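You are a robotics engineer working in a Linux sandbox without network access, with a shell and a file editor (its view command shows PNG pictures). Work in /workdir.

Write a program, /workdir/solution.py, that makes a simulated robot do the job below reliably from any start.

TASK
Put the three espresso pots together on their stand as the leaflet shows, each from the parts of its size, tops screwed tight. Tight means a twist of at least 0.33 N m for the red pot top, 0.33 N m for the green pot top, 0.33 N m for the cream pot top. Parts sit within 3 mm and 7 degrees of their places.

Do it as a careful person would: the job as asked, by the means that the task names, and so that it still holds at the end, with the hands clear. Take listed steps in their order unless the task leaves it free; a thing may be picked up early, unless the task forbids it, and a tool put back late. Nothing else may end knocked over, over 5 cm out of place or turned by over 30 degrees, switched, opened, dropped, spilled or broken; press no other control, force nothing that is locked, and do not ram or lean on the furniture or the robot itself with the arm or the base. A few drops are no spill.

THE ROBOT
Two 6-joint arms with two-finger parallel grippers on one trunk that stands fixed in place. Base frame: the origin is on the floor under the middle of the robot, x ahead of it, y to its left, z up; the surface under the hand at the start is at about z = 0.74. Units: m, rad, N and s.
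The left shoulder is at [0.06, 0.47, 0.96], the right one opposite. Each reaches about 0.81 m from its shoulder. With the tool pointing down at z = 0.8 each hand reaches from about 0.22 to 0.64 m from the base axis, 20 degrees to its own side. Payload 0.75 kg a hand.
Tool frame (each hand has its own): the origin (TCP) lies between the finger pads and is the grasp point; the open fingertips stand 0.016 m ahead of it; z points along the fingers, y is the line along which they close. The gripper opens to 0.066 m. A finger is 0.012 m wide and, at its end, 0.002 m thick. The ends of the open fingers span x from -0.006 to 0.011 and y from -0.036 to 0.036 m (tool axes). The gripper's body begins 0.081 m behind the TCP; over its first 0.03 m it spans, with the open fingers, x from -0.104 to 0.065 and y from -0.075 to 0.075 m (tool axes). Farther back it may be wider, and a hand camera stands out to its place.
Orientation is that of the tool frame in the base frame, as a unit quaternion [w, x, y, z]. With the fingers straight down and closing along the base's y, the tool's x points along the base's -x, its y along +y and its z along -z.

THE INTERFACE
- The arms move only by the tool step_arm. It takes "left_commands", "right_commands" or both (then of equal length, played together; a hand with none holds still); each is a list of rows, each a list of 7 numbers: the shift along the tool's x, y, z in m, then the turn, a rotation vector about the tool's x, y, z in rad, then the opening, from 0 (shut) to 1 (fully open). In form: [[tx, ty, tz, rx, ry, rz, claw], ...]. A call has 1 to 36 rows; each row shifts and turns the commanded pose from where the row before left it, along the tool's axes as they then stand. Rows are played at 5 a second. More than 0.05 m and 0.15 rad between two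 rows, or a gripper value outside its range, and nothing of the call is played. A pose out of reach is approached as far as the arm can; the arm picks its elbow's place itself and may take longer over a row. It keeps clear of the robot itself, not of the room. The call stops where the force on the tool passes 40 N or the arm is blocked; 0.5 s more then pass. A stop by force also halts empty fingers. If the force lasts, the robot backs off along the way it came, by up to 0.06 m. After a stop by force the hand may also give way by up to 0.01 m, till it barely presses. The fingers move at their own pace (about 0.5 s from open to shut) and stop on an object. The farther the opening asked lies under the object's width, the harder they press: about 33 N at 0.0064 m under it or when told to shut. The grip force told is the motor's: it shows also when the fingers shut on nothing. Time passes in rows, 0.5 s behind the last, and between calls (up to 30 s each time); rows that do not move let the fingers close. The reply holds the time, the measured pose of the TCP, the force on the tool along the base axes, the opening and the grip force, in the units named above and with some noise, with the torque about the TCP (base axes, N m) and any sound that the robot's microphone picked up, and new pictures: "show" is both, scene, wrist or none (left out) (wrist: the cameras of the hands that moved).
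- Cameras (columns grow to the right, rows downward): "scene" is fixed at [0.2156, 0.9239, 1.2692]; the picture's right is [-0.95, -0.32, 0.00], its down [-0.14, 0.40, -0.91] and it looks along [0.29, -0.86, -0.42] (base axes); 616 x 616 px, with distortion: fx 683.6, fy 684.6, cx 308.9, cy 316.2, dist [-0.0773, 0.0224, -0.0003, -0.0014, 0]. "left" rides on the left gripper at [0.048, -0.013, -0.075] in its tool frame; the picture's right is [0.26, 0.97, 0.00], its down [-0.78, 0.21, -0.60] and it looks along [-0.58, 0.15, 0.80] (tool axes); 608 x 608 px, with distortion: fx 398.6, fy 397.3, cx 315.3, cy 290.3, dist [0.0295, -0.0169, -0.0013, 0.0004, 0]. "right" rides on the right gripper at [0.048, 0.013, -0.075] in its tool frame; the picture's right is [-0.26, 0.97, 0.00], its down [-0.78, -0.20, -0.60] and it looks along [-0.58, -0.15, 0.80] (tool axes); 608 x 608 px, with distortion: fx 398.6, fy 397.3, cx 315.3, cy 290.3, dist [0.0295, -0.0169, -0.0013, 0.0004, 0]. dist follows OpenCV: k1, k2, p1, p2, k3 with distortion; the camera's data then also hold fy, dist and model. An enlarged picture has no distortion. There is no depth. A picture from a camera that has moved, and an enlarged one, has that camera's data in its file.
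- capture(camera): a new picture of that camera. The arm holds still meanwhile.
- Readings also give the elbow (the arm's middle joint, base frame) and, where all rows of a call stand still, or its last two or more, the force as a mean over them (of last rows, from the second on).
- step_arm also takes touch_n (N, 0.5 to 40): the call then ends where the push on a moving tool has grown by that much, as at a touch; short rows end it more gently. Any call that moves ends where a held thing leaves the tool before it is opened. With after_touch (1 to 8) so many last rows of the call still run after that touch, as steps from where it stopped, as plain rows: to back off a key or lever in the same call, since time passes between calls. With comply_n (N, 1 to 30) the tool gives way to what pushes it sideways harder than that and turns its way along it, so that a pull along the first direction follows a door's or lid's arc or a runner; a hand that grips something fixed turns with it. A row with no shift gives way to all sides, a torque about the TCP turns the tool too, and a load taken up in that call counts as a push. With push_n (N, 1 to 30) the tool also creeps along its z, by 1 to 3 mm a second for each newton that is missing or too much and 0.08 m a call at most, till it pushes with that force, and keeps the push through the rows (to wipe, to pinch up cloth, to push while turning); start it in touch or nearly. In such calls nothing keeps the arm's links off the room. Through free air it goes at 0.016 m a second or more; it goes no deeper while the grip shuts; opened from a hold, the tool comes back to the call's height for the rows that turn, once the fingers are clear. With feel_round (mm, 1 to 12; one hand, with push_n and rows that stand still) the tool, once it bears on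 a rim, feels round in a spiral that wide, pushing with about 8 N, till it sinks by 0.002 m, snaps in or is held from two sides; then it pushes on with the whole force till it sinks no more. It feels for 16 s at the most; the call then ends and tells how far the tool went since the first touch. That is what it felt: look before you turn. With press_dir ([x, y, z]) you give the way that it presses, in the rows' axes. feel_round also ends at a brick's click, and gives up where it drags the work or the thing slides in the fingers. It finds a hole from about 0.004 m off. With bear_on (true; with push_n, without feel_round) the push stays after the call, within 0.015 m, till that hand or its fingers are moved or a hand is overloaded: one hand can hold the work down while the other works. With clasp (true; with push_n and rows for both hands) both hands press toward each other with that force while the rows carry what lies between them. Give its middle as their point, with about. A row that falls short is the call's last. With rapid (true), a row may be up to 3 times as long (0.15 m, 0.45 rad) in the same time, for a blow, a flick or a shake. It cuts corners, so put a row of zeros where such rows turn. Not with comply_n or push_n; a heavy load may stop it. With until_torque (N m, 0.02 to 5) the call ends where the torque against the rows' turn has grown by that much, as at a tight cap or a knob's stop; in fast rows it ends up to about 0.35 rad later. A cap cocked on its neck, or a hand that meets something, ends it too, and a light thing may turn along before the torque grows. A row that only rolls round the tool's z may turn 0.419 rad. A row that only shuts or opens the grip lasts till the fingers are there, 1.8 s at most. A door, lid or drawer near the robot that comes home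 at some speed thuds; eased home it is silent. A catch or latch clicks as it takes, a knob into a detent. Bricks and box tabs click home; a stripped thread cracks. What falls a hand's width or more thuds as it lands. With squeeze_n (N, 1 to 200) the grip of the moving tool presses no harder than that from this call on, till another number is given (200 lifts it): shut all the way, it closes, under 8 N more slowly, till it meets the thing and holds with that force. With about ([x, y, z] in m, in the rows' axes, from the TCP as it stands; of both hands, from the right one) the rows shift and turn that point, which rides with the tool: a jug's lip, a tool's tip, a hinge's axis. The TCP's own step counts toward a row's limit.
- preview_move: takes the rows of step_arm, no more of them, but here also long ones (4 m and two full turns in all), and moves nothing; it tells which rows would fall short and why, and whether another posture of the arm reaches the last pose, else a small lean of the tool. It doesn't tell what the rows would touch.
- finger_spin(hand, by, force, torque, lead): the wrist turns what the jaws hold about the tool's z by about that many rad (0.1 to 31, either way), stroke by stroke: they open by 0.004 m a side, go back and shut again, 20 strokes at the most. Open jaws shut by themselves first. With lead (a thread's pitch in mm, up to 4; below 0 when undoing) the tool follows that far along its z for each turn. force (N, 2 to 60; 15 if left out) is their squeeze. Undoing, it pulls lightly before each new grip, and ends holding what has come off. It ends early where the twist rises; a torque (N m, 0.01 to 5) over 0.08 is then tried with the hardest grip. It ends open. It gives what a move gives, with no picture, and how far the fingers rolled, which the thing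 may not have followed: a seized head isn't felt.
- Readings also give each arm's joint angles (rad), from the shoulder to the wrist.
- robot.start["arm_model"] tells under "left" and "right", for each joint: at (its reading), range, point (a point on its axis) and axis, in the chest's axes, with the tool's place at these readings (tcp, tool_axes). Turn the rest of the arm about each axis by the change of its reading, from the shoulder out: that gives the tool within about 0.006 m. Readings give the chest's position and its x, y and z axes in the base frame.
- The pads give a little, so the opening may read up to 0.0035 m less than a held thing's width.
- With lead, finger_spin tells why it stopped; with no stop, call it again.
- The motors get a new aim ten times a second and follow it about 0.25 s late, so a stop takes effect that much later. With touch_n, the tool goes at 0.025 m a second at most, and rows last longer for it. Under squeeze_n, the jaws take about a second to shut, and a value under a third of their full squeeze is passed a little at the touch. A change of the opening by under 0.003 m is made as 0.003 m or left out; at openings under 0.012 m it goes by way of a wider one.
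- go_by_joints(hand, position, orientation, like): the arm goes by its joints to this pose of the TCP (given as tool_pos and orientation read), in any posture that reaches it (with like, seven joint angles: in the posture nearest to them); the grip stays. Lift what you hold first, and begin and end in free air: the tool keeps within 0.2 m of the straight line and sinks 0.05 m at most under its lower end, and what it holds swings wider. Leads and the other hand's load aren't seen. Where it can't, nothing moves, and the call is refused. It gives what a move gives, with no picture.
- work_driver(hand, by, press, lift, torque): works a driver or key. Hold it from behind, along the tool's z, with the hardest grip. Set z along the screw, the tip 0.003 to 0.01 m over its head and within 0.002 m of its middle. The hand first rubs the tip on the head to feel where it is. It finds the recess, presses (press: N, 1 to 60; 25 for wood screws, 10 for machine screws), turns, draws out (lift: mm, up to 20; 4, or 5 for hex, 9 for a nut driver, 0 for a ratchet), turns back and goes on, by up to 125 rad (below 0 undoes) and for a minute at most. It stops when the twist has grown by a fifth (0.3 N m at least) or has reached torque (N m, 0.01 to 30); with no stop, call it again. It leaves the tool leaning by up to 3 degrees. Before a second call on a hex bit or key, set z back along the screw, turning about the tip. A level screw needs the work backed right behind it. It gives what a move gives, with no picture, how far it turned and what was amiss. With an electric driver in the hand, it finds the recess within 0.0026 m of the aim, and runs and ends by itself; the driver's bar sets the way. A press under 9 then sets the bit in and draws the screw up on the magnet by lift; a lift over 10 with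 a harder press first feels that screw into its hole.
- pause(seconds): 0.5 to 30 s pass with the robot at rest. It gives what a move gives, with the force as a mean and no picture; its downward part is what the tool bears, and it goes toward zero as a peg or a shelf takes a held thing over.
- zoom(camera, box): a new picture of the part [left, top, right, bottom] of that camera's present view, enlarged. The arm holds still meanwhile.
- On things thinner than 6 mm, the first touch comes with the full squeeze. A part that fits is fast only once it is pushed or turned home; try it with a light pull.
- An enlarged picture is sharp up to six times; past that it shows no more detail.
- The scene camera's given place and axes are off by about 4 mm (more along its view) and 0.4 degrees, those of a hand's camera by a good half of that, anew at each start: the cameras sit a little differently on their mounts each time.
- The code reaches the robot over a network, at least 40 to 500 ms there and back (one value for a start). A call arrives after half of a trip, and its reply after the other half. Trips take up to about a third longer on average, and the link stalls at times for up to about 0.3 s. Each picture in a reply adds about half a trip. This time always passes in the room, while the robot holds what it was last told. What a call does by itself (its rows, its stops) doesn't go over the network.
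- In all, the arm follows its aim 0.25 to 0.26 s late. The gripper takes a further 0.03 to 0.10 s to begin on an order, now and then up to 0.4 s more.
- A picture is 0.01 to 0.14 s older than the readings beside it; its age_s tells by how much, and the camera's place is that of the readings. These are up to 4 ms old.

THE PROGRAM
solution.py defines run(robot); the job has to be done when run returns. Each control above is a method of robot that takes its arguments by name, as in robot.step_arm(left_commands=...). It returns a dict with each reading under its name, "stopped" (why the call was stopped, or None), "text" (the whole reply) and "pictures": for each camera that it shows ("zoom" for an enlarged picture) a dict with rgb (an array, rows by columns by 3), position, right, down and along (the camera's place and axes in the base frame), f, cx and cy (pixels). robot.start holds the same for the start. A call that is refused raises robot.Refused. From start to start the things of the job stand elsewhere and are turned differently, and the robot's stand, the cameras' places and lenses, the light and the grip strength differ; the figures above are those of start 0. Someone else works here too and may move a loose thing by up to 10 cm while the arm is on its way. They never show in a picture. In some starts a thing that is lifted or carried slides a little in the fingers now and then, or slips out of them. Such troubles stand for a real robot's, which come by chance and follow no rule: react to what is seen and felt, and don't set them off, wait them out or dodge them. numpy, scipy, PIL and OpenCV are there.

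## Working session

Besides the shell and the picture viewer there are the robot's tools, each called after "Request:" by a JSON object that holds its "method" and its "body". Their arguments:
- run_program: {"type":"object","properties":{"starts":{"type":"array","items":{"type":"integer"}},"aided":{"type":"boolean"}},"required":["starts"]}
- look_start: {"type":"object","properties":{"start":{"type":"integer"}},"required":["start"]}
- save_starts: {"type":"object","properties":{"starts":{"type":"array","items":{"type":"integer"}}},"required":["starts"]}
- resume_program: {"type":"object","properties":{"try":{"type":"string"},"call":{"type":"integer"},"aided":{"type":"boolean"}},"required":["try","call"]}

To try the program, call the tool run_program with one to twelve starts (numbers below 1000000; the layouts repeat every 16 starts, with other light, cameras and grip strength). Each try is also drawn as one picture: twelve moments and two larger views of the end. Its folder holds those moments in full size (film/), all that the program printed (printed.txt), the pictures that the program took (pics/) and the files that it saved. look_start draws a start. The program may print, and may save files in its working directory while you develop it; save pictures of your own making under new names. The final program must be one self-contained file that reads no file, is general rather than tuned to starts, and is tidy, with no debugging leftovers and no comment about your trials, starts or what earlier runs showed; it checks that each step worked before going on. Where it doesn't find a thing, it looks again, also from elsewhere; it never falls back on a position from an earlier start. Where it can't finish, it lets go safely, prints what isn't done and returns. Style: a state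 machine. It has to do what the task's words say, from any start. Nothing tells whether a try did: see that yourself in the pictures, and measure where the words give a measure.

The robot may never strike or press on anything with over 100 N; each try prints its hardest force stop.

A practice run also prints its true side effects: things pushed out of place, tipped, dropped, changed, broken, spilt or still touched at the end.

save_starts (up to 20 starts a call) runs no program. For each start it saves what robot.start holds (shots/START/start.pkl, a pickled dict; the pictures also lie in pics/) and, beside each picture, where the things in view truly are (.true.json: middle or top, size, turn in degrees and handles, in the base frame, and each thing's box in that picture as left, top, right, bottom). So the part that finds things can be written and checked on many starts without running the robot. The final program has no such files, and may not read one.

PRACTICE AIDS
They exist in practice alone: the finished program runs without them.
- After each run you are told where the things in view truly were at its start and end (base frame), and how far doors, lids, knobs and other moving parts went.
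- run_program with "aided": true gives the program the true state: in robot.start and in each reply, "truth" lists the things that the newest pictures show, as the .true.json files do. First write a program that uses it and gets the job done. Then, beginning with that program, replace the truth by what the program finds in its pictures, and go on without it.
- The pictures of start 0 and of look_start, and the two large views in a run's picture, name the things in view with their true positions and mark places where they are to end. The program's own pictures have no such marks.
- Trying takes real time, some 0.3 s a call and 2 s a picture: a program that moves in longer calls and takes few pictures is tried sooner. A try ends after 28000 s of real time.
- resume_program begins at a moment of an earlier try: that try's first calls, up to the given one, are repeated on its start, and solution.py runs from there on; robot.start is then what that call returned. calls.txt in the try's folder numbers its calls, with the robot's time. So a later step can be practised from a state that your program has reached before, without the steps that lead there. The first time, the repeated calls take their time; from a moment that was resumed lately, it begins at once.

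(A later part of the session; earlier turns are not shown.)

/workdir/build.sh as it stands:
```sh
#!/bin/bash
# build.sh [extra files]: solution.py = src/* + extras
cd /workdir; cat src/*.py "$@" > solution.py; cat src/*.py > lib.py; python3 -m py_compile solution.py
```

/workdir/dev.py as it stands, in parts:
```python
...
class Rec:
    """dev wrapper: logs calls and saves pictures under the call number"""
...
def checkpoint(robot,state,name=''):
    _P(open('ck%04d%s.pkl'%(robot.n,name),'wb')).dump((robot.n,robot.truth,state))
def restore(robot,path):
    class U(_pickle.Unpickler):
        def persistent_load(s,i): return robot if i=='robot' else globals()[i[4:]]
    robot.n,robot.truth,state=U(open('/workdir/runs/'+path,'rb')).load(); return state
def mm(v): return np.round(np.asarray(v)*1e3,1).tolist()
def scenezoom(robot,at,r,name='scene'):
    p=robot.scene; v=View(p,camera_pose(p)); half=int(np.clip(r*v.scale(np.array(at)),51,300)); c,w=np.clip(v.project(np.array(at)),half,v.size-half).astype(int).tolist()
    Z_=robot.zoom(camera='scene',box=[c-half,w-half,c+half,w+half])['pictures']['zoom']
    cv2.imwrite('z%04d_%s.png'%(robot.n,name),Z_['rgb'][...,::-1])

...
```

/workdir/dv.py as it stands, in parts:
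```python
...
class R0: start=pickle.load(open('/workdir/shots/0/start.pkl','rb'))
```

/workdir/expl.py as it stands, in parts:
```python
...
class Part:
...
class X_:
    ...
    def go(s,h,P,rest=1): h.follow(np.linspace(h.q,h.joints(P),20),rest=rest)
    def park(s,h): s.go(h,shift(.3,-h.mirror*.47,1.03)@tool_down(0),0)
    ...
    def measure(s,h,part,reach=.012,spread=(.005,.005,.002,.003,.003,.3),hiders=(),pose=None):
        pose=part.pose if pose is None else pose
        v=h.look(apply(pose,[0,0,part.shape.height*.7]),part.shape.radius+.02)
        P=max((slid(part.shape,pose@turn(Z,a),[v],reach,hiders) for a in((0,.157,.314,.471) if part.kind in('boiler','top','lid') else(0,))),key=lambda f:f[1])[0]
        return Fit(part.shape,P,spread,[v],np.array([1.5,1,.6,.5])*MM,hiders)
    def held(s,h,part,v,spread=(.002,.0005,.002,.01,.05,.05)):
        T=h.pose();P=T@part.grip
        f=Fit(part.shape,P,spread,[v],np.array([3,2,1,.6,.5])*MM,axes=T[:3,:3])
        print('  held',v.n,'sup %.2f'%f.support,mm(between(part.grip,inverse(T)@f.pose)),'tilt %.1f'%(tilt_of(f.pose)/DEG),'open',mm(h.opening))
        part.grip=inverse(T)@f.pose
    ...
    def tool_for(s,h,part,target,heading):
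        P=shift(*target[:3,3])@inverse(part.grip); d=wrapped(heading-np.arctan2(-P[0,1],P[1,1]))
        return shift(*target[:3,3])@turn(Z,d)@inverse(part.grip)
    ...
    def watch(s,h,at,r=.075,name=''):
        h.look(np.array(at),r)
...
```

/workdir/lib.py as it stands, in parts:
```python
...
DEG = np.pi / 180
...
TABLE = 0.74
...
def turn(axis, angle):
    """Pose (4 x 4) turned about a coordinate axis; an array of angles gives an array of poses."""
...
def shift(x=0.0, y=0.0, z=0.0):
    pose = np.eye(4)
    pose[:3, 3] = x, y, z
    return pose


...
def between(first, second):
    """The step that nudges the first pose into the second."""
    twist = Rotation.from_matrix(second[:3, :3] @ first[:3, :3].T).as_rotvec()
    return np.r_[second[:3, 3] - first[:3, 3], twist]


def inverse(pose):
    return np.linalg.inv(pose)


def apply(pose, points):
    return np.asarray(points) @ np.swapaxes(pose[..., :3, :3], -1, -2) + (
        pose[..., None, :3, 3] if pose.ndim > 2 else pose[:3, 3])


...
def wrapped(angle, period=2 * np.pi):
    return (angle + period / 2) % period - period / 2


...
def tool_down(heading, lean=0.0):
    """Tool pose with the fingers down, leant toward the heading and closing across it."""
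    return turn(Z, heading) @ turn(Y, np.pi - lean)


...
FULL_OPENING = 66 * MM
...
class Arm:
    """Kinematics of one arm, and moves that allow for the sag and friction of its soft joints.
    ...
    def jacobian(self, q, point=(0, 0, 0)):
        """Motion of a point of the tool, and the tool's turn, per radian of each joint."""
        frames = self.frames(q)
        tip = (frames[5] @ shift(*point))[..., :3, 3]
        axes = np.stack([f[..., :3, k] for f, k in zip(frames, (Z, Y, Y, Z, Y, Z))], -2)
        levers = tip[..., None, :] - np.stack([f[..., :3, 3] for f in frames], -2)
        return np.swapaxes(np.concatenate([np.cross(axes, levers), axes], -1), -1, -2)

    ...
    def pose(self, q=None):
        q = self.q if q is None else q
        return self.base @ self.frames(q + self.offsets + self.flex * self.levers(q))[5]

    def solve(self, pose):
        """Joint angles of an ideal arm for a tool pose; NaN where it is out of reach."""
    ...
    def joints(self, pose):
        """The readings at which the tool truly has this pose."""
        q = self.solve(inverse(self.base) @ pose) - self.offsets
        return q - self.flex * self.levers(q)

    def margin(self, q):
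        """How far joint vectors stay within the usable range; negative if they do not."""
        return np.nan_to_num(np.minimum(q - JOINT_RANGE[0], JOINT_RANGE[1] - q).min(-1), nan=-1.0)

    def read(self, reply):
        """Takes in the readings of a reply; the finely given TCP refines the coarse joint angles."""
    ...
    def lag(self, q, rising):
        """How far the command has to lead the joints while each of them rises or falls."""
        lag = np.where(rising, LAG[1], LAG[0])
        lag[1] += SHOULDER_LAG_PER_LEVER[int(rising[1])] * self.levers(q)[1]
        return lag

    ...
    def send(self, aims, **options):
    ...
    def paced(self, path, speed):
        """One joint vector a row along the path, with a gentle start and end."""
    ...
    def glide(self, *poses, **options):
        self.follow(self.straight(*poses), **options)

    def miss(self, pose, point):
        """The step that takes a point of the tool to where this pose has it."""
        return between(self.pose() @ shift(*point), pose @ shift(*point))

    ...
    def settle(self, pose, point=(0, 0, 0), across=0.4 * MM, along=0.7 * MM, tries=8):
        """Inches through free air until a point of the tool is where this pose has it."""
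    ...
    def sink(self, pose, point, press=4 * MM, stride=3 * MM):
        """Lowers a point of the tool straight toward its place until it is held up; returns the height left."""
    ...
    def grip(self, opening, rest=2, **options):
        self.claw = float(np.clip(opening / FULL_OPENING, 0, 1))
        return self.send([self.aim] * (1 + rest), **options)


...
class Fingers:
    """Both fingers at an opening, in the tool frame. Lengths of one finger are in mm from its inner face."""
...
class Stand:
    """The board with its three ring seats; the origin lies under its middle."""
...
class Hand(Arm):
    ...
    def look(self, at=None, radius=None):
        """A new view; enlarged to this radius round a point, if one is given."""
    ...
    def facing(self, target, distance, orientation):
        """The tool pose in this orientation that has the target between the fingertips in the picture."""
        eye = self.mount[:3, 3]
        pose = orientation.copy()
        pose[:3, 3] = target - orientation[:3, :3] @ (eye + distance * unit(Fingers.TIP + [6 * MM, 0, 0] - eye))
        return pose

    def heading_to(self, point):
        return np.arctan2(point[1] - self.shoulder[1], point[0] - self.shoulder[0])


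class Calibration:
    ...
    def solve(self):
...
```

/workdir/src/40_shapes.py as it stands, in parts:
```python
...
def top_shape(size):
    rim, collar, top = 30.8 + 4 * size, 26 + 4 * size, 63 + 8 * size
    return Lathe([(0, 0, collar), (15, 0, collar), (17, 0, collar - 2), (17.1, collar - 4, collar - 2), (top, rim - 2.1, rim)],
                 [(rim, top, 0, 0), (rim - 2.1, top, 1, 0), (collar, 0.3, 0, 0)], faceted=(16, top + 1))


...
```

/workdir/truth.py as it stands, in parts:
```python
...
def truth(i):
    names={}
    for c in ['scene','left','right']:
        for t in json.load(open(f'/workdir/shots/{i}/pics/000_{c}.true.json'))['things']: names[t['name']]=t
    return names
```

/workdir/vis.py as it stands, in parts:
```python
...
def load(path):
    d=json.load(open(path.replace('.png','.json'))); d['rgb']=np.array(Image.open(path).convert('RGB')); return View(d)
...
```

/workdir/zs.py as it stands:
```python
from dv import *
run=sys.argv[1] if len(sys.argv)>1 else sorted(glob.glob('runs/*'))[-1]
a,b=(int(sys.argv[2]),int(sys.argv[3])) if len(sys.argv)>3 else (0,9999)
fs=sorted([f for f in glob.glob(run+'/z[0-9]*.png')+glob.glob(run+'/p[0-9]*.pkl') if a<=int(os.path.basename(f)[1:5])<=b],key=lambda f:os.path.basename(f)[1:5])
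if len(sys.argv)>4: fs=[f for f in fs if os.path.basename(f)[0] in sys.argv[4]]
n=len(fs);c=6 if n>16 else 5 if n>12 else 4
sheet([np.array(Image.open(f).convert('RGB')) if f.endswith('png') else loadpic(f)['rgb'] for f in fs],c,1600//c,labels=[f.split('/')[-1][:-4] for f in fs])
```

Request:
{"method": "resume_program", "body": {"try": "025_start0", "call": 478}}

```text
start 0: the program ran to its end; ended at 674 s after 54 calls; force stops 0; side effects: pot small top is still touched; picture: runs/027_start0/film.png
truly, at the start (base frame, m): pot stand middle [0.471, -0.042, 0.749], turned -71.0 degrees; small pot boiler middle [0.518, 0.223, 0.773], turned -152.0 degrees; small coffee basket middle [0.712, -0.334, 0.763], turned -54.0 degrees; small gasket middle [0.459, -0.348, 0.757], turned -91.0 degrees; small filter disc middle [0.377, -0.434, 0.757], turned -91.0 degrees; red pot lid middle [0.564, -0.542, 0.756], turned -92.0 degrees; medium pot boiler middle [0.761, 0.249, 0.769], turned 99.0 degrees; medium coffee basket middle [0.712, -0.418, 0.767], turned 77.0 degrees; medium gasket middle [0.457, -0.436, 0.757], turned -91.0 degrees; medium filter disc middle [0.38, -0.258, 0.757], turned -91.0 degrees; green pot lid middle [0.414, -0.554, 0.756], turned 140.0 degrees; large pot boiler middle [0.358, 0.27, 0.781], turned -4.0 degrees; large coffee basket middle [0.755, -0.571, 0.771], turned 111.0 degrees; large gasket middle [0.46, -0.26, 0.757], turned -91.0 degrees; large filter disc middle [0.379, -0.346, 0.757], turned -91.0 degrees; cream pot lid middle [0.541, -0.349, 0.764], turned -91.0 degrees
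truly, at the end (base frame, m): pot stand middle [0.471, -0.041, 0.749], turned -72.0 degrees; small pot boiler middle [0.396, 0.011, 0.777], turned 9.0 degrees; red pot lid middle [0.564, -0.542, 0.756], turned -92.0 degrees; medium pot boiler middle [0.761, 0.249, 0.769], turned 99.0 degrees; medium coffee basket middle [0.712, -0.418, 0.767], turned 77.0 degrees; medium filter disc middle [0.381, -0.258, 0.757], turned -91.0 degrees; green pot lid middle [0.414, -0.554, 0.756], turned 140.0 degrees; large pot boiler middle [0.524, -0.024, 0.785], turned -52.0 degrees; large coffee basket middle [0.524, -0.024, 0.791], turned -178.0 degrees; large gasket middle [0.524, -0.024, 0.821], turned -113.0 degrees; large filter disc middle [0.524, -0.025, 0.822], turned -123.0 degrees; cream pot lid middle [0.541, -0.349, 0.764], turned -91.0 degrees; red pot top middle [0.402, 0.004, 0.824], turned -46.0 degrees; green pot top middle [0.498, 0.347, 0.783], turned 90.0 degrees; cream pot top middle [0.611, 0.392, 0.787], turned -68.0 degrees; funnel board middle [0.501, -0.349, 0.765], turned -91.0 degrees
relieved 479 [403.2, 9.2, 858.1] e [0.8, -0.9, -22.4, 1.2, 7.4, -2.0] q6 2.53 Fz 9.0 Tz -0.07 op 34.6
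in 497 [405.7, 9.2, 857.1] e [0.2, 8.9, -33.8, -2.1, 13.9, 0.5] q6 -2.50 Fz -1.1 Tz 0.02 op 21.7
spread 499 [405.7, 9.1, 856.5] e [-0.8, 5.5, -29.1, 1.6, 10.4, 0.5] q6 -2.50 Fz 2.3 Tz 0.02 op 31.4
press 500 [405.8, 9.1, 856.5] e [-0.3, 34.1, -18.2, -0.2, 11.4, 0.5] q6 -2.50 Fz 14.9 Tz -0.04 op 31.4
press 501 [405.7, 9.3, 856.6] e [-0.5, 57.8, -10.9, -0.3, 11.9, 0.5] q6 -2.50 Fz 24.0 Tz -0.05 op 31.5
turn 503 [405.8, 9.2, 856.5] e [-0.5, 53.9, -3.7, -0.3, 6.5, 11.5] q6 -2.26 Fz 19.5 Tz 0.09 op 31.5
turn 504 [405.9, 9.1, 856.3] e [-1.4, 52.5, -1.7, 2.1, 5.3, 12.5] q6 -2.01 Fz 22.9 Tz 0.08 op 31.5
turn 506 [405.8, 9.2, 856.2] e [-1.9, 52.4, -1.9, 3.9, 5.1, 14.5] q6 -1.76 Fz 27.9 Tz 0.09 op 31.7
turn 507 [405.9, 9.0, 856.1] e [-1.8, 48.8, 4.9, 3.9, -0.4, 11.5] q6 -1.51 Fz 21.1 Tz 0.09 op 31.7
turn 509 [405.9, 9.4, 856.0] e [-2.2, 52.4, -2.3, 3.8, 4.7, 9.5] q6 -1.26 Fz 27.1 Tz 0.09 op 31.7
turn 510 [405.6, 9.6, 855.7] e [-2.1, 52.7, -4.0, 3.8, 4.9, 10.5] q6 -1.01 Fz 23.0 Tz 0.09 op 31.9
turn 512 [405.8, 9.5, 855.8] e [-2.3, 51.2, -0.7, 3.8, 2.9, 10.5] q6 -0.76 Fz 20.8 Tz 0.15 op 31.9
turn 513 [405.1, 9.2, 855.8] e [-0.8, 50.3, 1.2, 3.6, 0.3, 19.5] q6 -0.52 Fz 20.6 Tz 0.25 op 31.9
turn 515 [404.3, 9.1, 855.8] e [-0.0, 51.1, -0.6, 4.9, 0.1, 46.5] q6 -0.29 Fz 26.6 Tz 0.57 op 32.1
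turn 516 [404.4, 8.7, 855.9] e [0.2, 51.3, -0.8, 4.9, 1.7, 48.5] q6 -0.05 Fz 27.4 Tz 0.67 op 32.1
turn 518 [404.5, 8.8, 855.8] e [0.2, 51.2, -0.8, 3.9, 1.8, 45.5] q6 0.21 Fz 29.4 Tz 0.6 op 32.1
turn 519 [404.7, 8.9, 855.9] e [-0.1, 51.3, -0.7, 3.8, 1.8, 38.5] q6 0.46 Fz 22.1 Tz 0.55 op 32.3
turn 521 [404.2, 8.8, 855.9] e [1.5, 50.6, 0.7, 1.7, -0.4, 46.5] q6 0.70 Fz 23.6 Tz 0.55 op 32.3
turn 522 [404.4, 9.2, 855.8] e [0.6, 49.9, 1.7, 2.1, -2.1, 36.5] q6 0.96 Fz 24.4 Tz 0.47 op 32.5
turn 524 [403.9, 8.9, 855.9] e [1.2, 50.5, 1.0, 3.6, -2.1, 43.5] q6 1.21 Fz 25.5 Tz 0.56 op 32.5
turn 525 [404.5, 9.6, 855.9] e [0.2, 51.1, -0.4, 1.9, -1.7, 44.5] q6 1.46 Fz 30.3 Tz 0.59 op 32.5
turn 527 [404.0, 9.4, 856.0] e [1.1, 49.6, 3.0, 1.6, -5.7, 41.5] q6 1.71 Fz 20.5 Tz 0.5 op 32.7
turn 528 [404.4, 9.7, 856.0] e [0.8, 49.6, 3.0, 0.2, -5.7, 43.5] q6 1.96 Fz 25.7 Tz 0.55 op 32.7
turn 530 [404.5, 9.9, 856.0] e [0.5, 49.7, 2.9, 0.0, -5.9, 57.5] q6 2.19 Fz 27.7 Tz 0.75 op 32.7
turn 531 [405.1, 10.4, 856.0] e [-0.1, 50.5, 1.3, -2.2, -4.7, 54.5] q6 2.45 Fz 28.3 Tz 0.74 op 32.7
```

```bash
cd /workdir; python3 - <<'EOF'
import json
L=[json.loads(l) for l in open('runs/027_start0/log.jsonl')]
print(set(k for l in L for k in l))
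print([ (l['n'],l.get('text')) for l in L if 'text' in l][:2])
EOF
tail -5 runs/027_start0/calls.txt; cat truth.py | head -30; ls shots/0 shots/0/pics; python3 -c "
import json;d=json.load(open('shots/0/pics/000_scene.true.json'));print(d[0] if isinstance(d,list) else list(d.items())[0])"
```

```text
{'left_wrist_torque', 'right_mean force', 'left_opening', 'left_orientation', 'left_joint angles', 'right_grasp_force', 'left_grasp_force', 'right_tool_pos', "left joints allow a turn about the tool's z of", 'right_opening', 'right_force', 'time_s', 'left_force', 'text', 'n', 'left_tool_pos', 'stopped', 'right_elbow', 'call', 'kw', 'right_joint angles', 'left_elbow', 'left_mean force', '3.58 times; it has an f, cx and cy of its own', 'right_orientation', 'right_wrist_torque'}
[(498, '3.58 times; it has an f, cx and cy of its own'), (502, '3.58 times; it has an f, cx and cy of its own')]
528 670.2 s step_arm
529 670.4 s zoom
530 672.0 s step_arm
531 673.4 s step_arm
532 673.6 s zoom
import json,numpy as np
def truth(i):
    names={}
    for c in ['scene','left','right']:
        for t in json.load(open(f'/workdir/shots/{i}/pics/000_{c}.true.json'))['things']: names[t['name']]=t
    return names
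shots/0:
pics
start.pkl

shots/0/pics:
000_left.json
000_left.png
000_left.true.json
000_right.json
000_right.png
000_right.true.json
000_scene.json
000_scene.png
000_scene.true.json
('time_s', 0.0)
```

```bash
cd /workdir; python3 zs.py runs/027_start0; cat dv.py
```

```text
from lib import *
import pickle,json,glob,os,sys
from PIL import Image
np.set_printoptions(precision=3,suppress=True,linewidth=200)
def oldpic(path):
    d=json.load(open(path.replace('.png','.json'))); d['rgb']=np.array(Image.open(path).convert('RGB')); return d
def loadpic(f):
    d=pickle.load(open(f,'rb')); d['rgb']=cv2.imdecode(np.frombuffer(d['rgb'],np.uint8),1)[...,::-1].copy(); return d
def drawo(o,pose=None,im=None,k=1,col=(255,0,0)):
    v=o.view
    if im is None: im=cv2.resize(v.rgb,None,fx=k,fy=k,interpolation=cv2.INTER_CUBIC)
    px=o.pixels if pose is None else v.project(apply(pose,o.local))
    m=o.misses(pose) if pose is not None else o.offsets
    for u,s,e in zip((px+.5)*k-.5,o.strengths,m):
        cv2.circle(im,(int(u[0]*16),int(u[1]*16)),12,(0,0,255) if (s>2 and abs(e)<1.2) else col,-1,cv2.LINE_AA,4)
    return im
def sheet(ims,cols,size=None,out='v/a.png',labels=None):
    if size: ims=[cv2.resize(i,(size,int(size*i.shape[0]/i.shape[1])),interpolation=cv2.INTER_AREA if size<i.shape[1] else cv2.INTER_CUBIC) for i in ims]
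    h=max(i.shape[0] for i in ims);w=max(i.shape[1] for i in ims);R=(len(ims)+cols-1)//cols
    M=np.zeros((h*R,w*cols,3),np.uint8)
    for k,i in enumerate(ims):
        M[k//cols*h:k//cols*h+i.shape[0],k%cols*w:k%cols*w+i.shape[1]]=i
        if labels is not None:
            cv2.putText(M,str(labels[k]),(k%cols*w+3,k//cols*h+13),0,.45,(0,0,0),3);cv2.putText(M,str(labels[k]),(k%cols*w+3,k//cols*h+13),0,.45,(255,255,0))
    Image.fromarray(M).save(out)
class R0: start=pickle.load(open('/workdir/shots/0/start.pkl','rb'))
```

View /workdir/v/a.png

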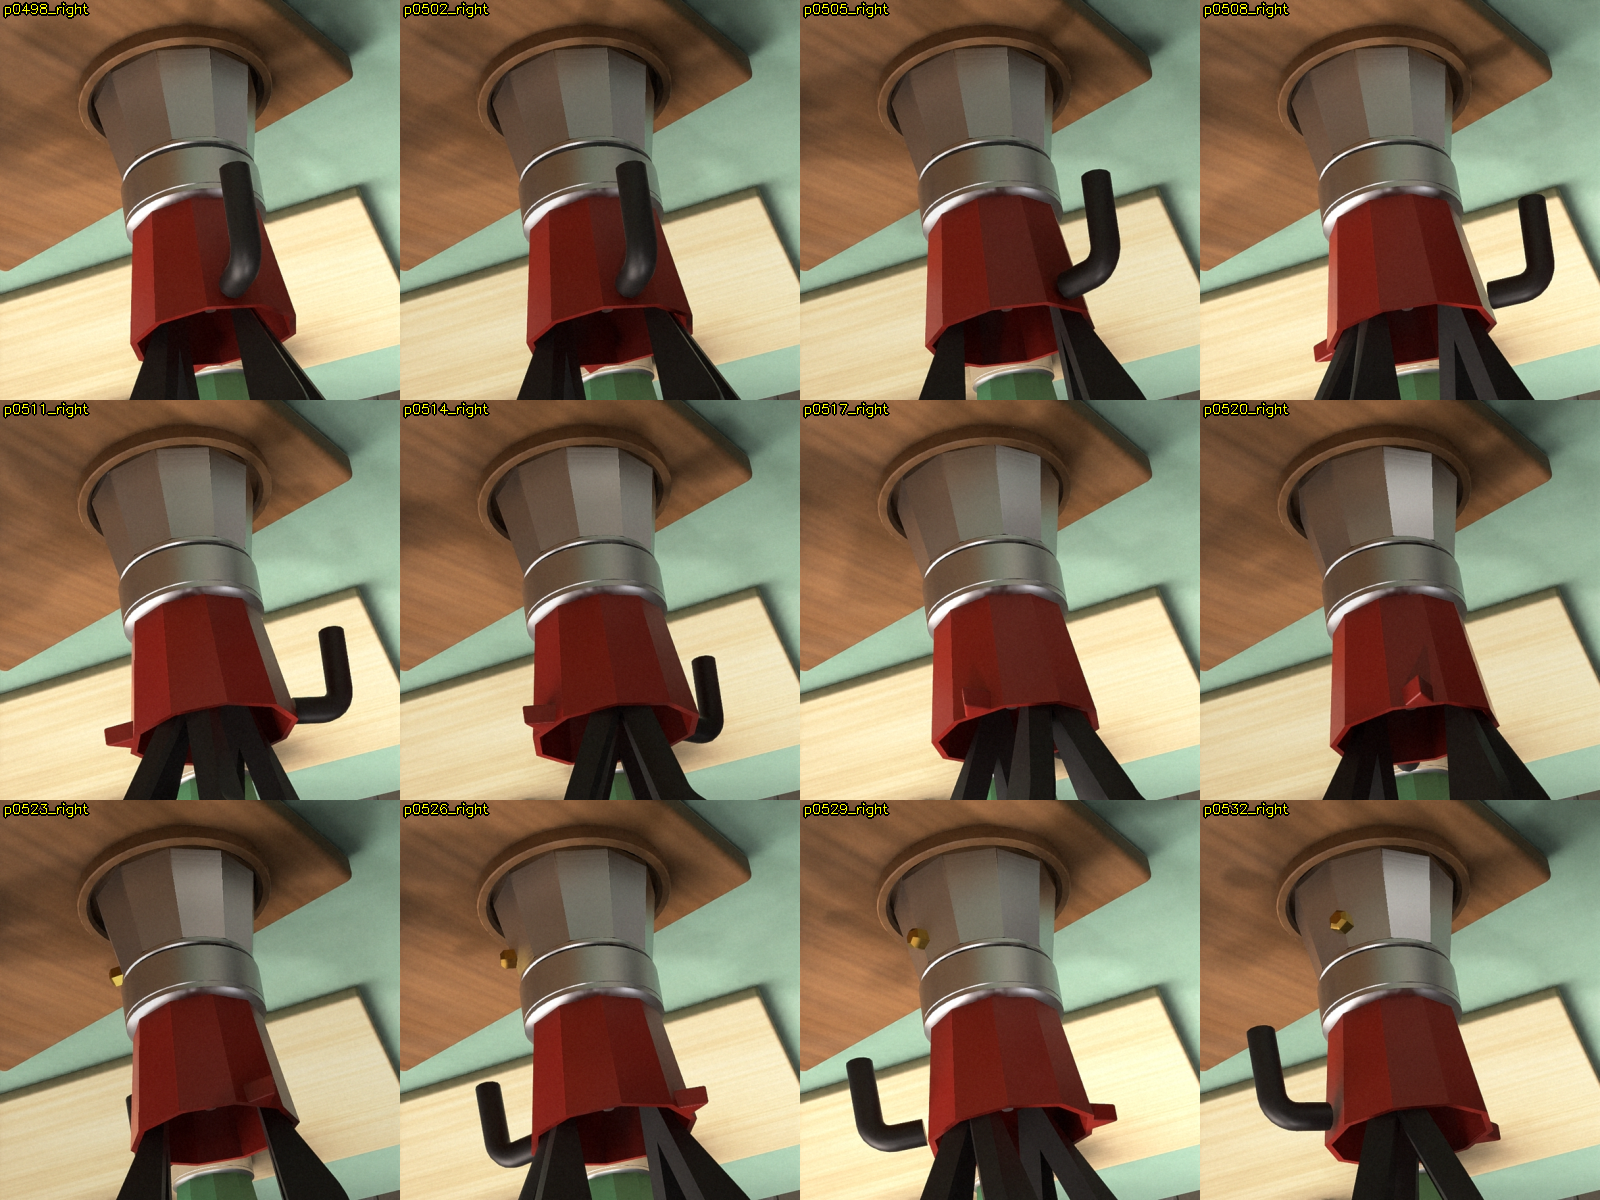

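```bash
cd /workdir; cat > leans.py <<'EOF'
from dv import *
from truth import truth
A=[Arm(R0,s) for s in('left','right')]
for i in range(16):
    t=truth(i)['pot stand']; S=shift(*t['centre'][:2],TABLE)@turn(Z,t['yaw']*DEG); out=''
    for k in range(3):
        p=apply(S,[*Stand.SEATS[k],.012+.104+.016*k]); res=[]
        for a in A:
            az=np.arctan2(p[1]-a.shoulder[1],p[0]-a.shoulder[0]); r=[]
            for half in(0,18,36):
                ok=[l for l in np.arange(0,1.3,.02) if all(a.margin(a.joints(shift(*p)@shift(z=dz)@tool_down(az+d*DEG,l)))>.08 for d in(-half,0,half) for dz in(0,.03))]
                r.append(int(ok[0]/DEG) if ok else 99)
            res.append(r)
        res.sort(); out+='  %-12s %-12s|'%tuple(res)
    print('%2d'%i,out)
EOF
python3 leans.py
```

```text
 0   [0, 0, 0]    [1, 1, 1]   |  [0, 0, 0]    [37, 40, 50]|  [19, 20, 25] [29, 30, 37]|
 1   [0, 0, 0]    [46, 51, 99]|  [0, 0, 0]    [10, 11, 13]|  [0, 0, 0]    [46, 50, 99]|
 2   [0, 0, 0]    [0, 0, 0]   |  [6, 6, 8]    [27, 28, 35]|  [0, 0, 0]    [32, 34, 41]|
 3   [16, 17, 20] [42, 45, 99]|  [0, 0, 0]    [19, 20, 24]|  [5, 5, 6]    [24, 25, 29]|
 4   [0, 0, 0]    [34, 36, 46]|  [4, 4, 5]    [99, 99, 99]|  [9, 10, 11]  [20, 21, 26]|
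 5   [0, 0, 0]    [34, 36, 45]|  [0, 0, 0]    [6, 6, 8]   |  [17, 18, 21] [35, 37, 45]|
 6   [21, 22, 27] [99, 99, 99]|  [37, 40, 49] [46, 50, 99]|  [9, 10, 11]  [32, 34, 41]|
 7   [0, 0, 0]    [50, 99, 99]|  [28, 29, 36] [34, 36, 44]|  [34, 36, 45] [99, 99, 99]|
 8   [0, 0, 0]    [30, 32, 38]|  [8, 9, 10]   [46, 50, 99]|  [8, 9, 10]   [10, 10, 12]|
 9   [0, 0, 0]    [99, 99, 99]|  [21, 22, 27] [25, 26, 32]|  [36, 38, 49] [99, 99, 99]|
10   [8, 9, 10]   [10, 10, 12]|  [0, 0, 0]    [42, 45, 99]|  [14, 16, 18] [52, 99, 99]|
11   [0, 0, 0]    [29, 32, 38]|  [36, 40, 49] [46, 51, 99]|  [10, 10, 12] [32, 34, 41]|
12   [4, 4, 4]    [16, 17, 20]|  [0, 0, 0]    [36, 38, 48]|  [24, 25, 30] [43, 46, 99]|
13   [0, 0, 0]    [24, 25, 29]|  [0, 0, 0]    [16, 17, 20]|  [20, 21, 26] [30, 32, 40]|
14   [2, 3, 3]    [13, 14, 17]|  [0, 0, 0]    [56, 99, 99]|  [17, 18, 21] [53, 99, 99]|
15   [0, 0, 0]    [0, 0, 0]   |  [16, 16, 19] [18, 19, 22]|  [0, 0, 0]    [32, 33, 41]|
```

```bash
cd /workdir; sed -i 's/rim, collar, top = 30.8 + 4 \* size, 26 + 4 \* size, 63 + 8 \* size/rim, collar, top = 30.8 + 4 * size, 26 + 4 * size, 62 + 8 * size/' src/40_shapes.py
cat > e_top.py <<'EOF'
STIFF=np.array([43,275,280,10,37,12.])
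def hub(lean,z0=0): return np.array([.002+.012*lean,0,z0])
def spread_pose(rim,heading,lean,z0=0): return shift(*rim)@tool_down(heading,lean)@shift(*-hub(lean,z0))
def strain(h,q,pt,F): return (h.jacobian(q,pt).T@np.array([0,0,-F,0,0,0]))/STIFF
def wrench(h,pt):
    e=h.aim-h.q-h.lag(h.q,h.rising)-h.trim
    J=h.jacobian(h.q,pt); return np.linalg.solve(J.T,e*STIFF)
def loaded(h,path,pt,F,speed=.6,rest=1):
    pts=h.paced(path,speed); aims=[]
    for step,q in zip(np.diff(np.vstack([path[0],pts]),axis=0),pts):
        h.rising=np.where(np.abs(step)>3e-4,step>0,h.rising)
        aims.append(q+h.lag(q,h.rising)+h.trim+strain(h,q,pt,F))
    h.send(aims+aims[-1:]*rest)
def rep(h,t,G,pt):
    r=h.reply; S=h.side
    print(t,h.robot.n,'off',mm(-h.miss(G,pt)[:3]),np.round(-h.miss(G,pt)[3:]*1e3).astype(int).tolist(),'w',np.round(wrench(h,pt),2).tolist(),'F',r[S+'_force'],'Tz',r[S+'_wrist_torque'][2],'op',mm(h.opening))
EOF
cat > exp.py <<'EOF'
def run(robot):
    robot=Rec(robot); s=restore(robot,'017_start0/ck0354.pkl'); robot.scene=s.scene
    P=s.parts; h,o=s.hands; k=2; lean=.66
    bo=P['boiler',k]; c=bo.pose[:3,3]; b=P['top',k]=Part('top',k,shift(.618,.399,.748)@turn(Z,-68*DEG+.314)); H=b.shape.height
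    print('q',h.q,o.q); s.park(o); s.park(h)
    az=h.heading_to(c); pt=hub(lean)
    h.claw=.04/FULL_OPENING
    rim=c+[0,0,bo.shape.height-.003+H]
    s.go(h,spread_pose(rim+[0,0,.05],az,lean),0); h.glide(spread_pose(rim+[0,0,.0],az,lean),speed=.4,rest=1)
    d=P['disc',k]; f=s.measure(h,bo,hiders=[d],reach=.005,spread=(.003,.003,.001,.003,.003,.3)); print('boiler',f.support,mm(between(bo.pose,f.pose))); bo.pose=f.pose
    h.glide(spread_pose(rim+[0,0,.07],az,lean))
    a0=h.heading_to(b.pose[:3,3])+.5
    G=spread_pose(apply(b.pose,[0,0,H]),a0,lean); print('margin',h.margin(h.joints(G)),h.joints(G))
    s.go(h,shift(z=.12)@G,0); h.glide(shift(z=.05)@G,speed=.6,rest=1)
    f=s.measure(h,b); b.pose=f.pose; print('top',f.support,mm(b.pose[:3,3]))
    G=spread_pose(apply(b.pose,[0,0,H]),a0,lean)
    h.glide(shift(z=.025)@G,speed=.3); h.settle(shift(z=.022)@G,pt,across=.001,along=.002); h.glide(G,speed=.2); h.settle(G,pt,across=.001,along=.001); rep(h,'in',G,pt)
    h.grip(.066,rest=2,squeeze_n=200); rep(h,'spread',G,pt); scenezoom(robot,apply(b.pose,[0,0,H]),.09)
    b.grip=inverse(h.pose())@b.pose
    h.glide(shift(z=.02)@G,speed=.3); h.glide(shift(z=.14)@G,rest=1); scenezoom(robot,apply(b.pose,[0,0,H+.14]),.09)
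    s.held(h,b,h.look(),(.002,.002,.002,.05,.05,.05))
    W=o.facing(c+[0,0,.08],.25,tool_down(o.heading_to(c),1.0)); s.go(o,shift(z=.1)@W); o.glide(W)
    seat=shift(*bo.pose[:3,3])@shift(z=bo.shape.height-.003)
    G=s.tool_for(h,b,seat,az); s.go(h,shift(z=.08)@G,0); h.glide(shift(z=.03)@G,speed=.4,rest=1)
    s.held(h,b,h.look(),(.002,.002,.002,.05,.05,.05)); s.watch(o,c+[0,0,.09],.1); checkpoint(robot,s)
    G=s.tool_for(h,b,seat,az); p2=b.grip[:3,3]
    h.glide(shift(z=.016)@G,speed=.3); print(h.settle(shift(z=.015)@G,p2,across=.0005,along=.002)); s.watch(o,c+[0,0,.09],.1)
    print('left',mm(h.sink(G,p2))); rep(h,'down',G,p2); s.watch(o,c+[0,0,.09],.1); checkpoint(robot,s)
EOF
./build.sh dev.py expl.py e_top.py exp.py; python3 mock.py 017_start0 354 | cut -c1-200
```

```text
q [ 0.8316 -0.5064  2.1541  0.0036  1.5324  0.182 ] [-0.0162 -0.3785  2.0633  0.0328  1.5167  0.002 ]
boiler 0.0 [-5.0, -5.0, 0.0, 0.0, 0.0, 0.0]
margin 0.2877825659249382 [-0.2431  0.613   1.6086  0.8212  0.5378 -1.2095]
top 0.0 [606.0, 387.0, 748.0]
in 367 off [-0.6, 0.5, 0.1] [2, 4, 5] w [-0.0, 0.0, -0.0, 0.0, 0.0, -0.0] F [0, 0, 0] Tz 0 op 40.0
spread 368 off [-0.6, 0.5, 0.1] [2, 4, 5] w [-0.0, 0.0, -0.0, 0.0, 0.0, -0.0] F [0, 0, 0] Tz 0 op 66.0
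  held 373 sup 0.00 [0.0, -0.0, 0.0, -0.0, -0.0, -0.0] tilt 2.8 open 66.0Traceback (most recent call last):
  File "/workdir/mock.py", line 35, in <module>
    runpy.run_path('/workdir/solution.py')['run'](Mock(pickle.load(open('/workdir/shots/0/start.pkl','rb')),r))
    ~~~~~~~~~~~~~~~~~~~~~~~~~~~~~~~~~~~~~~~~~~~~~^^^^^^^^^^^^^^^^^^^^^^^^^^^^^^^^^^^^^^^^^^^^^^^^^^^^^^^^^^^^^^
  File "/workdir/solution.py", line 912, in run
    W=o.facing(c+[0,0,.08],.25,tool_down(o.heading_to(c),1.0)); s.go(o,shift(z=.1)@W); o.glide(W)
                                                                ~~~~^^^^^^^^^^^^^^^^^
  File "/workdir/solution.py", line 802, in go
    def go(s,h,P,rest=1): h.follow(np.linspace(h.q,h.joints(P),20),rest=rest)
                          ~~~~~~~~^^^^^^^^^^^^^^^^^^^^^^^^^^^^^^^^^^^^^^^^^^^
  File "/workdir/solution.py", line 229, in follow
    raise Trouble(f"a pose is out of the {self.side} arm's reach")
<run_path>.Trouble: a pose is out of the right arm's reach
```

```bash
cd /workdir; python3 - <<'EOF'
s=open('exp.py').read()
s=s.replace("W=o.facing(c+[0,0,.08],.25,tool_down(o.heading_to(c),1.0)); s.go(o,shift(z=.1)@W); o.glide(W)","side_watch(s,o,c+[0,0,.08])")
open('exp.py','w').write(s)
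open('e_top.py','a').write('''
def side_watch(s,o,p,dist=.27):
    for lean in np.arange(1.1,0,-.05):
        for d in(0,.3,-.3):
            W=o.facing(p,dist,tool_down(o.heading_to(p)+d,lean))
            if min(o.margin(o.joints(W)),o.margin(o.joints(shift(z=.08)@W)))>.03 and W[2,3]>.86:
                print('watch',lean,d,mm(W[:3,3])); s.go(o,shift(z=.08)@W); o.glide(W); return
''')
EOF
./build.sh dev.py expl.py e_top.py exp.py; python3 mock.py 017_start0 354 | cut -c1-200 | tail -6
```

```text
  held 373 sup 0.00 [0.0, -0.0, 0.0, -0.0, -0.0, -0.0] tilt 2.8 open 66.0
watch 1.05 0.3 [425.1, -169.0, 868.9]
  held 378 sup 0.00 [0.0, 0.0, -0.0, -0.0, 0.0, -0.0] tilt 0.8 open 66.0
True
left -2.8
down 388 off [0.1, 0.1, -2.8] [15, 4, -12] w [0.01, 0.02, -0.04, -0.01, -0.0, -0.0] F [0, 0, 0] Tz 0 op 66.0
```

Request:
{"method": "resume_program", "body": {"try": "017_start0", "call": 354}}

```text
start 0: the program ran to its end; ended at 508 s after 48 calls; force stops 0; side effects: pot large top is still touched; picture: runs/028_start0/film.png
truly, at the start (base frame, m): pot stand middle [0.471, -0.042, 0.749], turned -71.0 degrees; small pot boiler middle [0.518, 0.223, 0.773], turned -152.0 degrees; small coffee basket middle [0.712, -0.334, 0.763], turned -54.0 degrees; small gasket middle [0.459, -0.348, 0.757], turned -91.0 degrees; small filter disc middle [0.377, -0.434, 0.757], turned -91.0 degrees; red pot lid middle [0.564, -0.542, 0.756], turned -92.0 degrees; medium pot boiler middle [0.761, 0.249, 0.769], turned 99.0 degrees; medium coffee basket middle [0.712, -0.418, 0.767], turned 77.0 degrees; medium gasket middle [0.457, -0.436, 0.757], turned -91.0 degrees; medium filter disc middle [0.38, -0.258, 0.757], turned -91.0 degrees; green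 pot lid middle [0.414, -0.554, 0.756], turned 140.0 degrees; large pot boiler middle [0.358, 0.27, 0.781], turned -4.0 degrees; large coffee basket middle [0.755, -0.571, 0.771], turned 111.0 degrees; large gasket middle [0.46, -0.26, 0.757], turned -91.0 degrees; large filter disc middle [0.379, -0.346, 0.757], turned -91.0 degrees; cream pot lid middle [0.541, -0.349, 0.764], turned -91.0 degrees
truly, at the end (base frame, m): pot stand middle [0.471, -0.042, 0.749], turned -71.0 degrees; small pot boiler middle [0.395, 0.009, 0.777], turned -178.0 degrees; small coffee basket middle [0.396, 0.01, 0.783], turned -4.0 degrees; small gasket middle [0.396, 0.01, 0.805], turned -49.0 degrees; small filter disc middle [0.395, 0.009, 0.806], turned -77.0 degrees; red pot lid middle [0.564, -0.542, 0.756], turned -92.0 degrees; medium pot boiler middle [0.761, 0.249, 0.769], turned 99.0 degrees; medium coffee basket middle [0.712, -0.418, 0.767], turned 77.0 degrees; medium gasket middle [0.457, -0.436, 0.757], turned -91.0 degrees; medium filter disc middle [0.381, -0.258, 0.757], turned -91.0 degrees; green pot lid middle [0.414, -0.554, 0.756], turned 140.0 degrees; large pot boiler middle [0.524, -0.024, 0.785], turned -52.0 degrees; large coffee basket middle [0.523, -0.025, 0.791], turned -177.0 degrees; large gasket middle [0.523, -0.024, 0.821], turned -112.0 degrees; large filter disc middle [0.524, -0.025, 0.822], turned -122.0 degrees; cream pot lid middle [0.541, -0.349, 0.764], turned -91.0 degrees
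q [ 0.8316 -0.5064  2.1541  0.0036  1.5324  0.182 ] [-0.0162 -0.3785  2.0633  0.0328  1.5167  0.002 ]
boiler 0.06249969519855707 [-5.0, -5.0, 0.0, 0.0, 0.0, 0.0]
margin 0.2877825659249382 [-0.2431  0.613   1.6086  0.8212  0.5378 -1.2095]
top 0.3036174172165872 [620.0, 401.3, 748.0]
in 376 off [-0.3, -0.2, -0.9] [11, -1, 9] w [-0.0, 0.0, -0.0, 0.0, 0.0, -0.0] F [-2.9, 1.2, 3.5] Tz -0.19 op 40.7
spread 377 off [0.4, -1.5, -0.2] [11, -7, 10] w [-1.38, 0.97, 0.67, -0.34, 0.17, -0.33] F [-2.0, 0.1, 5.9] Tz -0.05 op 48.6
  held 382 sup 0.19 [0.3, 0.4, 1.6, 12.4, 1.8, 14.1] tilt 0.9 open 60.0
watch 1.05 0.3 [425.1, -169.0, 868.9]
  held 387 sup 0.31 [2.6, -0.9, 1.7, 8.1, 33.8, -5.4] tilt 2.2 open 60.4
False
left 13.6
down 401 off [0.1, -0.6, 13.6] [-14, -8, 5] w [14.67, -15.68, 1.63, 4.14, 4.03, 0.04] F [16.9, -18.3, 1.4] Tz 0.01 op 61.0
```

```bash
cd /workdir; python3 zs.py runs/028_start0; tail -12 runs/028_start0/inch.txt
```

```text
376 want [0.7, 0.8, 1.9] got [0.4, 0.6, 1.0] dq [0.0, 0.0, 0.0, 17.5, 0.0, -16.7] [-2.9, 1.2, 3.5]
390 want [1.1, -2.0, 0.6] got [-0.1, -0.7, 1.1] dq [0.0, 0.0, 0.0, 0.0, -8.9, -6.6] [4.7, -4.0, -4.4]
391 want [1.2, -1.3, -0.5] got [1.1, -0.7, 0.9] dq [0.0, 0.0, 0.0, 0.0, -6.8, 0.0] [8.5, -7.3, -4.3]
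392 want [0.0, -0.6, -1.4] got [-0.3, -1.2, 1.2] dq [0.0, 0.0, 0.0, 0.0, 0.0, -4.1] [-1.4, 0.3, -5.6]
393 want [0.4, 0.7, -2.6] got [2.0, -1.8, 1.8] dq [0.0, 0.0, 0.0, 0.0, 0.0, 15.4] [3.2, -3.7, -6.1]
394 want [-1.6, 2.5, -4.4] got [-0.4, 1.1, -0.1] dq [0.0, 0.0, 10.3, 0.0, 0.0, 6.6] [6.8, -7.4, -4.7]
395 want [-1.2, 1.3, -4.3] got [-1.1, 1.2, -2.0] dq [0.0, 0.0, 6.7, 0.0, 0.0, 0.0] [16.0, -17.5, -0.4]
396 want [-0.1, 0.1, -2.4] got [-0.5, -0.5, 0.2] dq [0.0, 0.0, 0.0, 0.0, 0.0, -5.7] [6.4, -7.2, -4.3]
397 want [0.3, 0.6, -2.6] got [-0.6, 1.3, -0.2] dq [0.0, 0.0, 0.0, 0.0, 0.0, 12.3] [-4.3, 4.6, -7.2]
399 want [0.9, -0.7, -3.0] got [2.4, -0.3, -1.4] dq [0.0, 0.0, 12.9, 0.0, -20.0, 4.5] [16.0, -16.6, -0.6]
400 want [-1.5, -0.4, -3.0] got [-1.2, -0.3, -2.4] dq [0.0, 0.0, 3.4, 0.0, 0.0, -26.5] [16.4, -16.8, -0.5]
401 want [-0.3, -0.1, -3.0] got [-0.2, -0.7, 0.0] dq [0.0, 0.0, 10.7, 0.0, -12.4, -3.0] [16.9, -18.3, 1.4]
```

View /workdir/v/a.png

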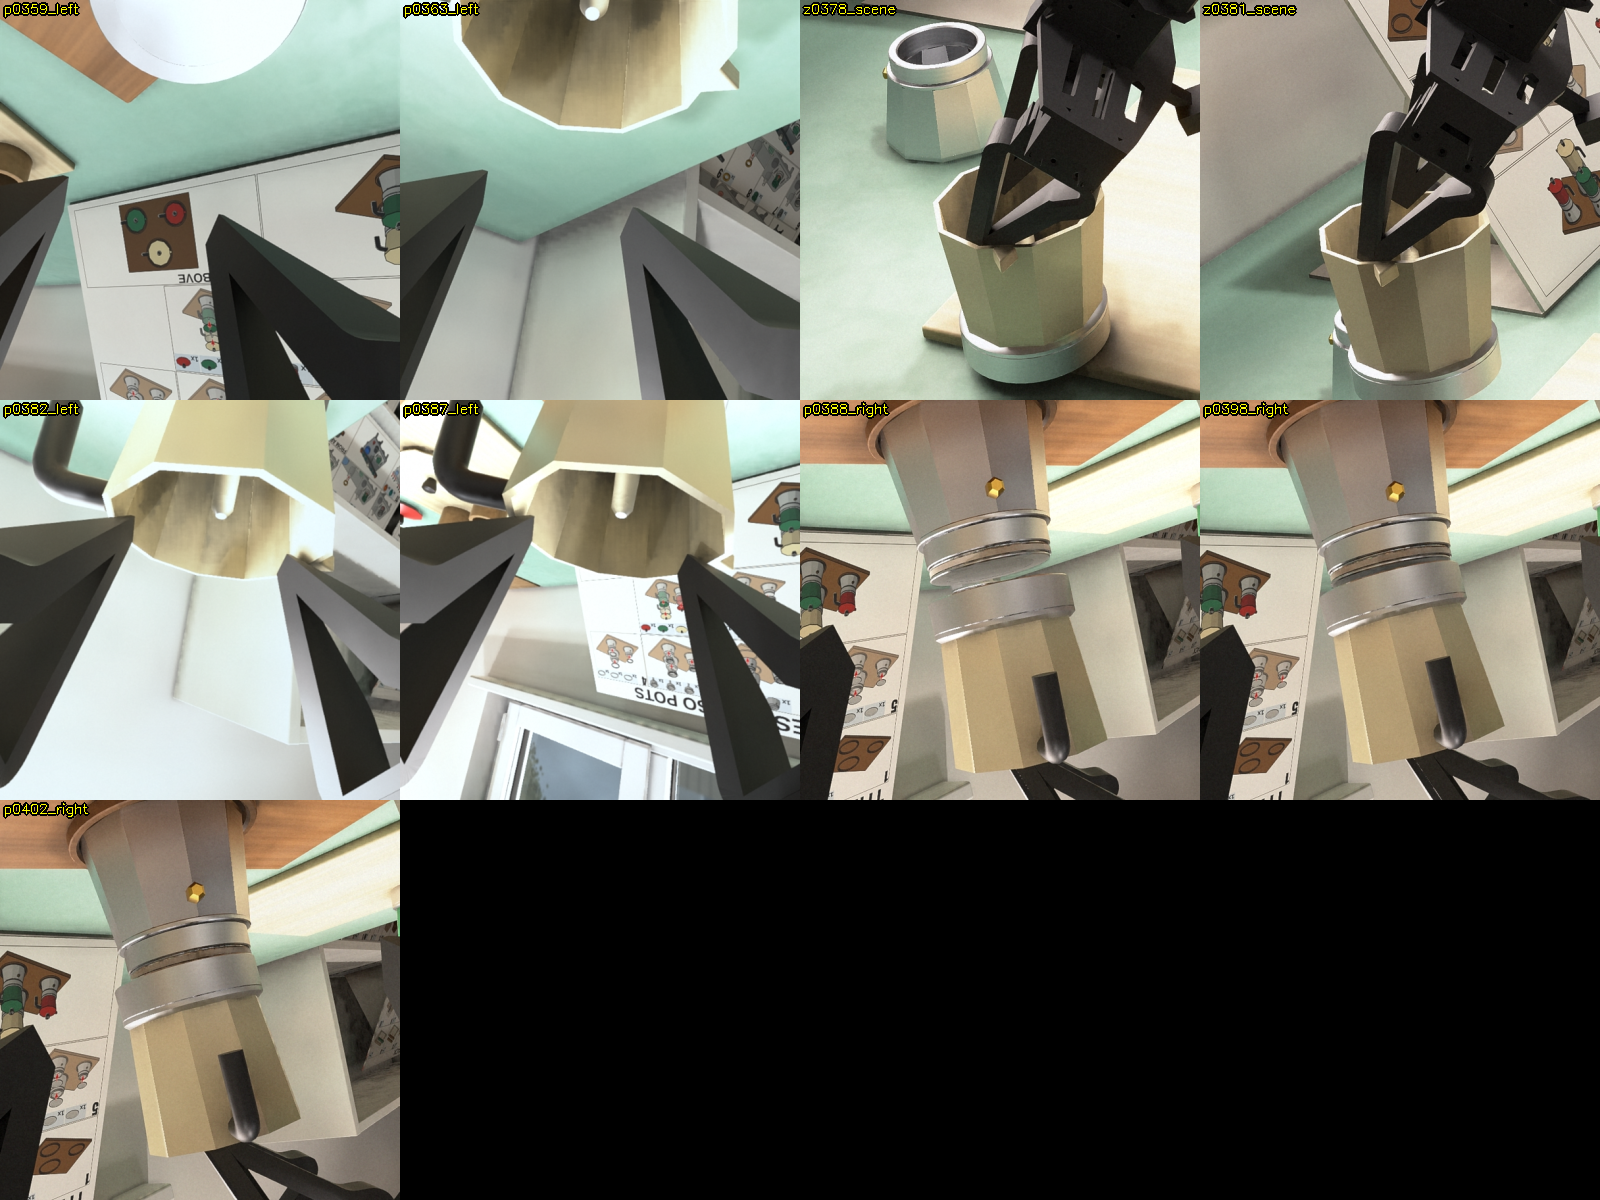

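```bash
cd /workdir; cat >> e_top.py <<'EOF'
def wall_grip(size,facet,pitch,flip,depth=.014):
    H=.062+.008*size; slope=np.arctan(6.8/(45+8*size)); r=(.0308+.004*size-.00105)*np.cos(np.pi/10)-depth*np.tan(slope)
    return turn(Z,np.pi/10+facet*np.pi/5)@shift(r,0,H-depth)@turn(Y,slope)@turn(Z,flip*np.pi/2)@shift(x=.008*np.sin(pitch))@tool_down(0,pitch)@shift(*-Fingers.TIP)
def sight(s,h,part,orient,dist=.14,**kw):
    c=apply(part.pose,[0,0,part.shape.height*.7]); V=h.facing(c,dist,orient); return V
EOF
cat > exp.py <<'EOF'
def run(robot):
    robot=Rec(robot); s=restore(robot,'017_start0/ck0354.pkl'); robot.scene=s.scene
    P=s.parts; h,o=s.hands; s.park(o); s.park(h)
    for k,(x,y,yaw) in enumerate([(.380,.393,179),(.508,.337,90),(.620,.401,-68)]):
        b=P['top',k]=Part('top',k,shift(x,y,.748)@turn(Z,yaw*DEG+.314)); H=b.shape.height
        c=apply(b.pose,[0,0,H]); az=h.heading_to(c)
        V=h.facing(c,.16,tool_down(az,0)); s.go(h,shift(z=.05)@V,0); h.glide(V,rest=1)
        f=s.measure(h,b); b.pose=f.pose; print('top',f.support,mm(b.pose[:3,3]))
        opts=[]
        for facet in(0,1,2,3,5,6,7,8):
            for flip in(1,-1):
                g=wall_grip(k,facet,.58,flip); G=b.pose@g
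                d=wrapped(np.arctan2(G[1,2],G[0,2])-az)
                m=min(h.margin(h.joints(shift(z=z)@G)) for z in(0,.05,.12))
                near=-(G[:3,3]-c)@[np.cos(az),np.sin(az),0]
                if m>.05 and near>0: opts.append((abs(abs(d)-.7),facet,flip,d,m))
        _,facet,flip,d,m=min(opts); print(facet,flip,d,m)
        g=wall_grip(k,facet,.58,flip); G=b.pose@g; h.claw=.016/FULL_OPENING
        s.go(h,shift(z=.08)@G,0); h.glide(shift(z=.025)@G,speed=.4); h.settle(shift(z=.022)@G,Fingers.TIP,across=.001,along=.002)
        h.glide(G,speed=.2); h.settle(G,Fingers.TIP,across=.001,along=.001)
        try: h.grip(0,rest=1,squeeze_n=200)
        except Trouble as e: print(e)
        rep(h,'gripped',G,Fingers.TIP); b.grip=inverse(G)@b.pose; s.held(h,b,h.look(),(.002,.002,.002,.05,.05,.05))
        h.glide(shift(z=.02)@G,speed=.3); h.glide(shift(z=.1)@G,rest=1); scenezoom(robot,apply(b.pose,[0,0,H+.08]),.09)
        s.held(h,b,h.look(),(.002,.002,.002,.05,.05,.05))
        h.glide(shift(z=.12,y=.06)@G); h.glide(shift(z=.1)@G); h.read(robot.pause(seconds=15))
        s.held(h,b,h.look(),(.002,.002,.002,.05,.05,.05))
        if k==2: break
        G=s.tool_for(h,b,b.pose,np.arctan2(-G[0,1],G[1,1])); h.glide(shift(z=.01)@G,speed=.4); h.sink(G,b.grip[:3,3]); h.grip(.016,rest=1); h.glide(shift(z=.03)@G,speed=.3); h.glide(shift(z=.1)@G)
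    checkpoint(robot,s)
EOF
./build.sh dev.py expl.py e_top.py exp.py; python3 mock.py 017_start0 354 | cut -c1-200 | grep -v held
```

```text
top 0.0 [368.0, 381.0, 748.0]
0 1 -0.49973360780820064 0.12345472017515885
gripped 365 off [0.3, -0.2, -0.6] [-2, 0, -11] w [-0.0, 0.0, -0.0, -0.0, -0.0, -0.0] F [0, 0, 0] Tz 0 op 5.0
top 0.0 [496.0, 325.0, 748.0]
0 -1 0.7248973554805325 0.32476702850935457
gripped 391 off [-0.3, 0.8, 0.1] [4, 2, 5] w [-0.0, 0.0, -0.0, 0.0, 0.0, -0.0] F [0, 0, 0] Tz 0 op 5.0
top 0.0 [608.0, 389.0, 748.0]
7 1 -0.5827119568836205 0.2765455016364714
gripped 424 off [-0.1, -0.4, -0.5] [4, 3, 5] w [-0.0, 0.0, -0.0, 0.0, 0.0, -0.0] F [0, 0, 0] Tz 0 op 5.0
```

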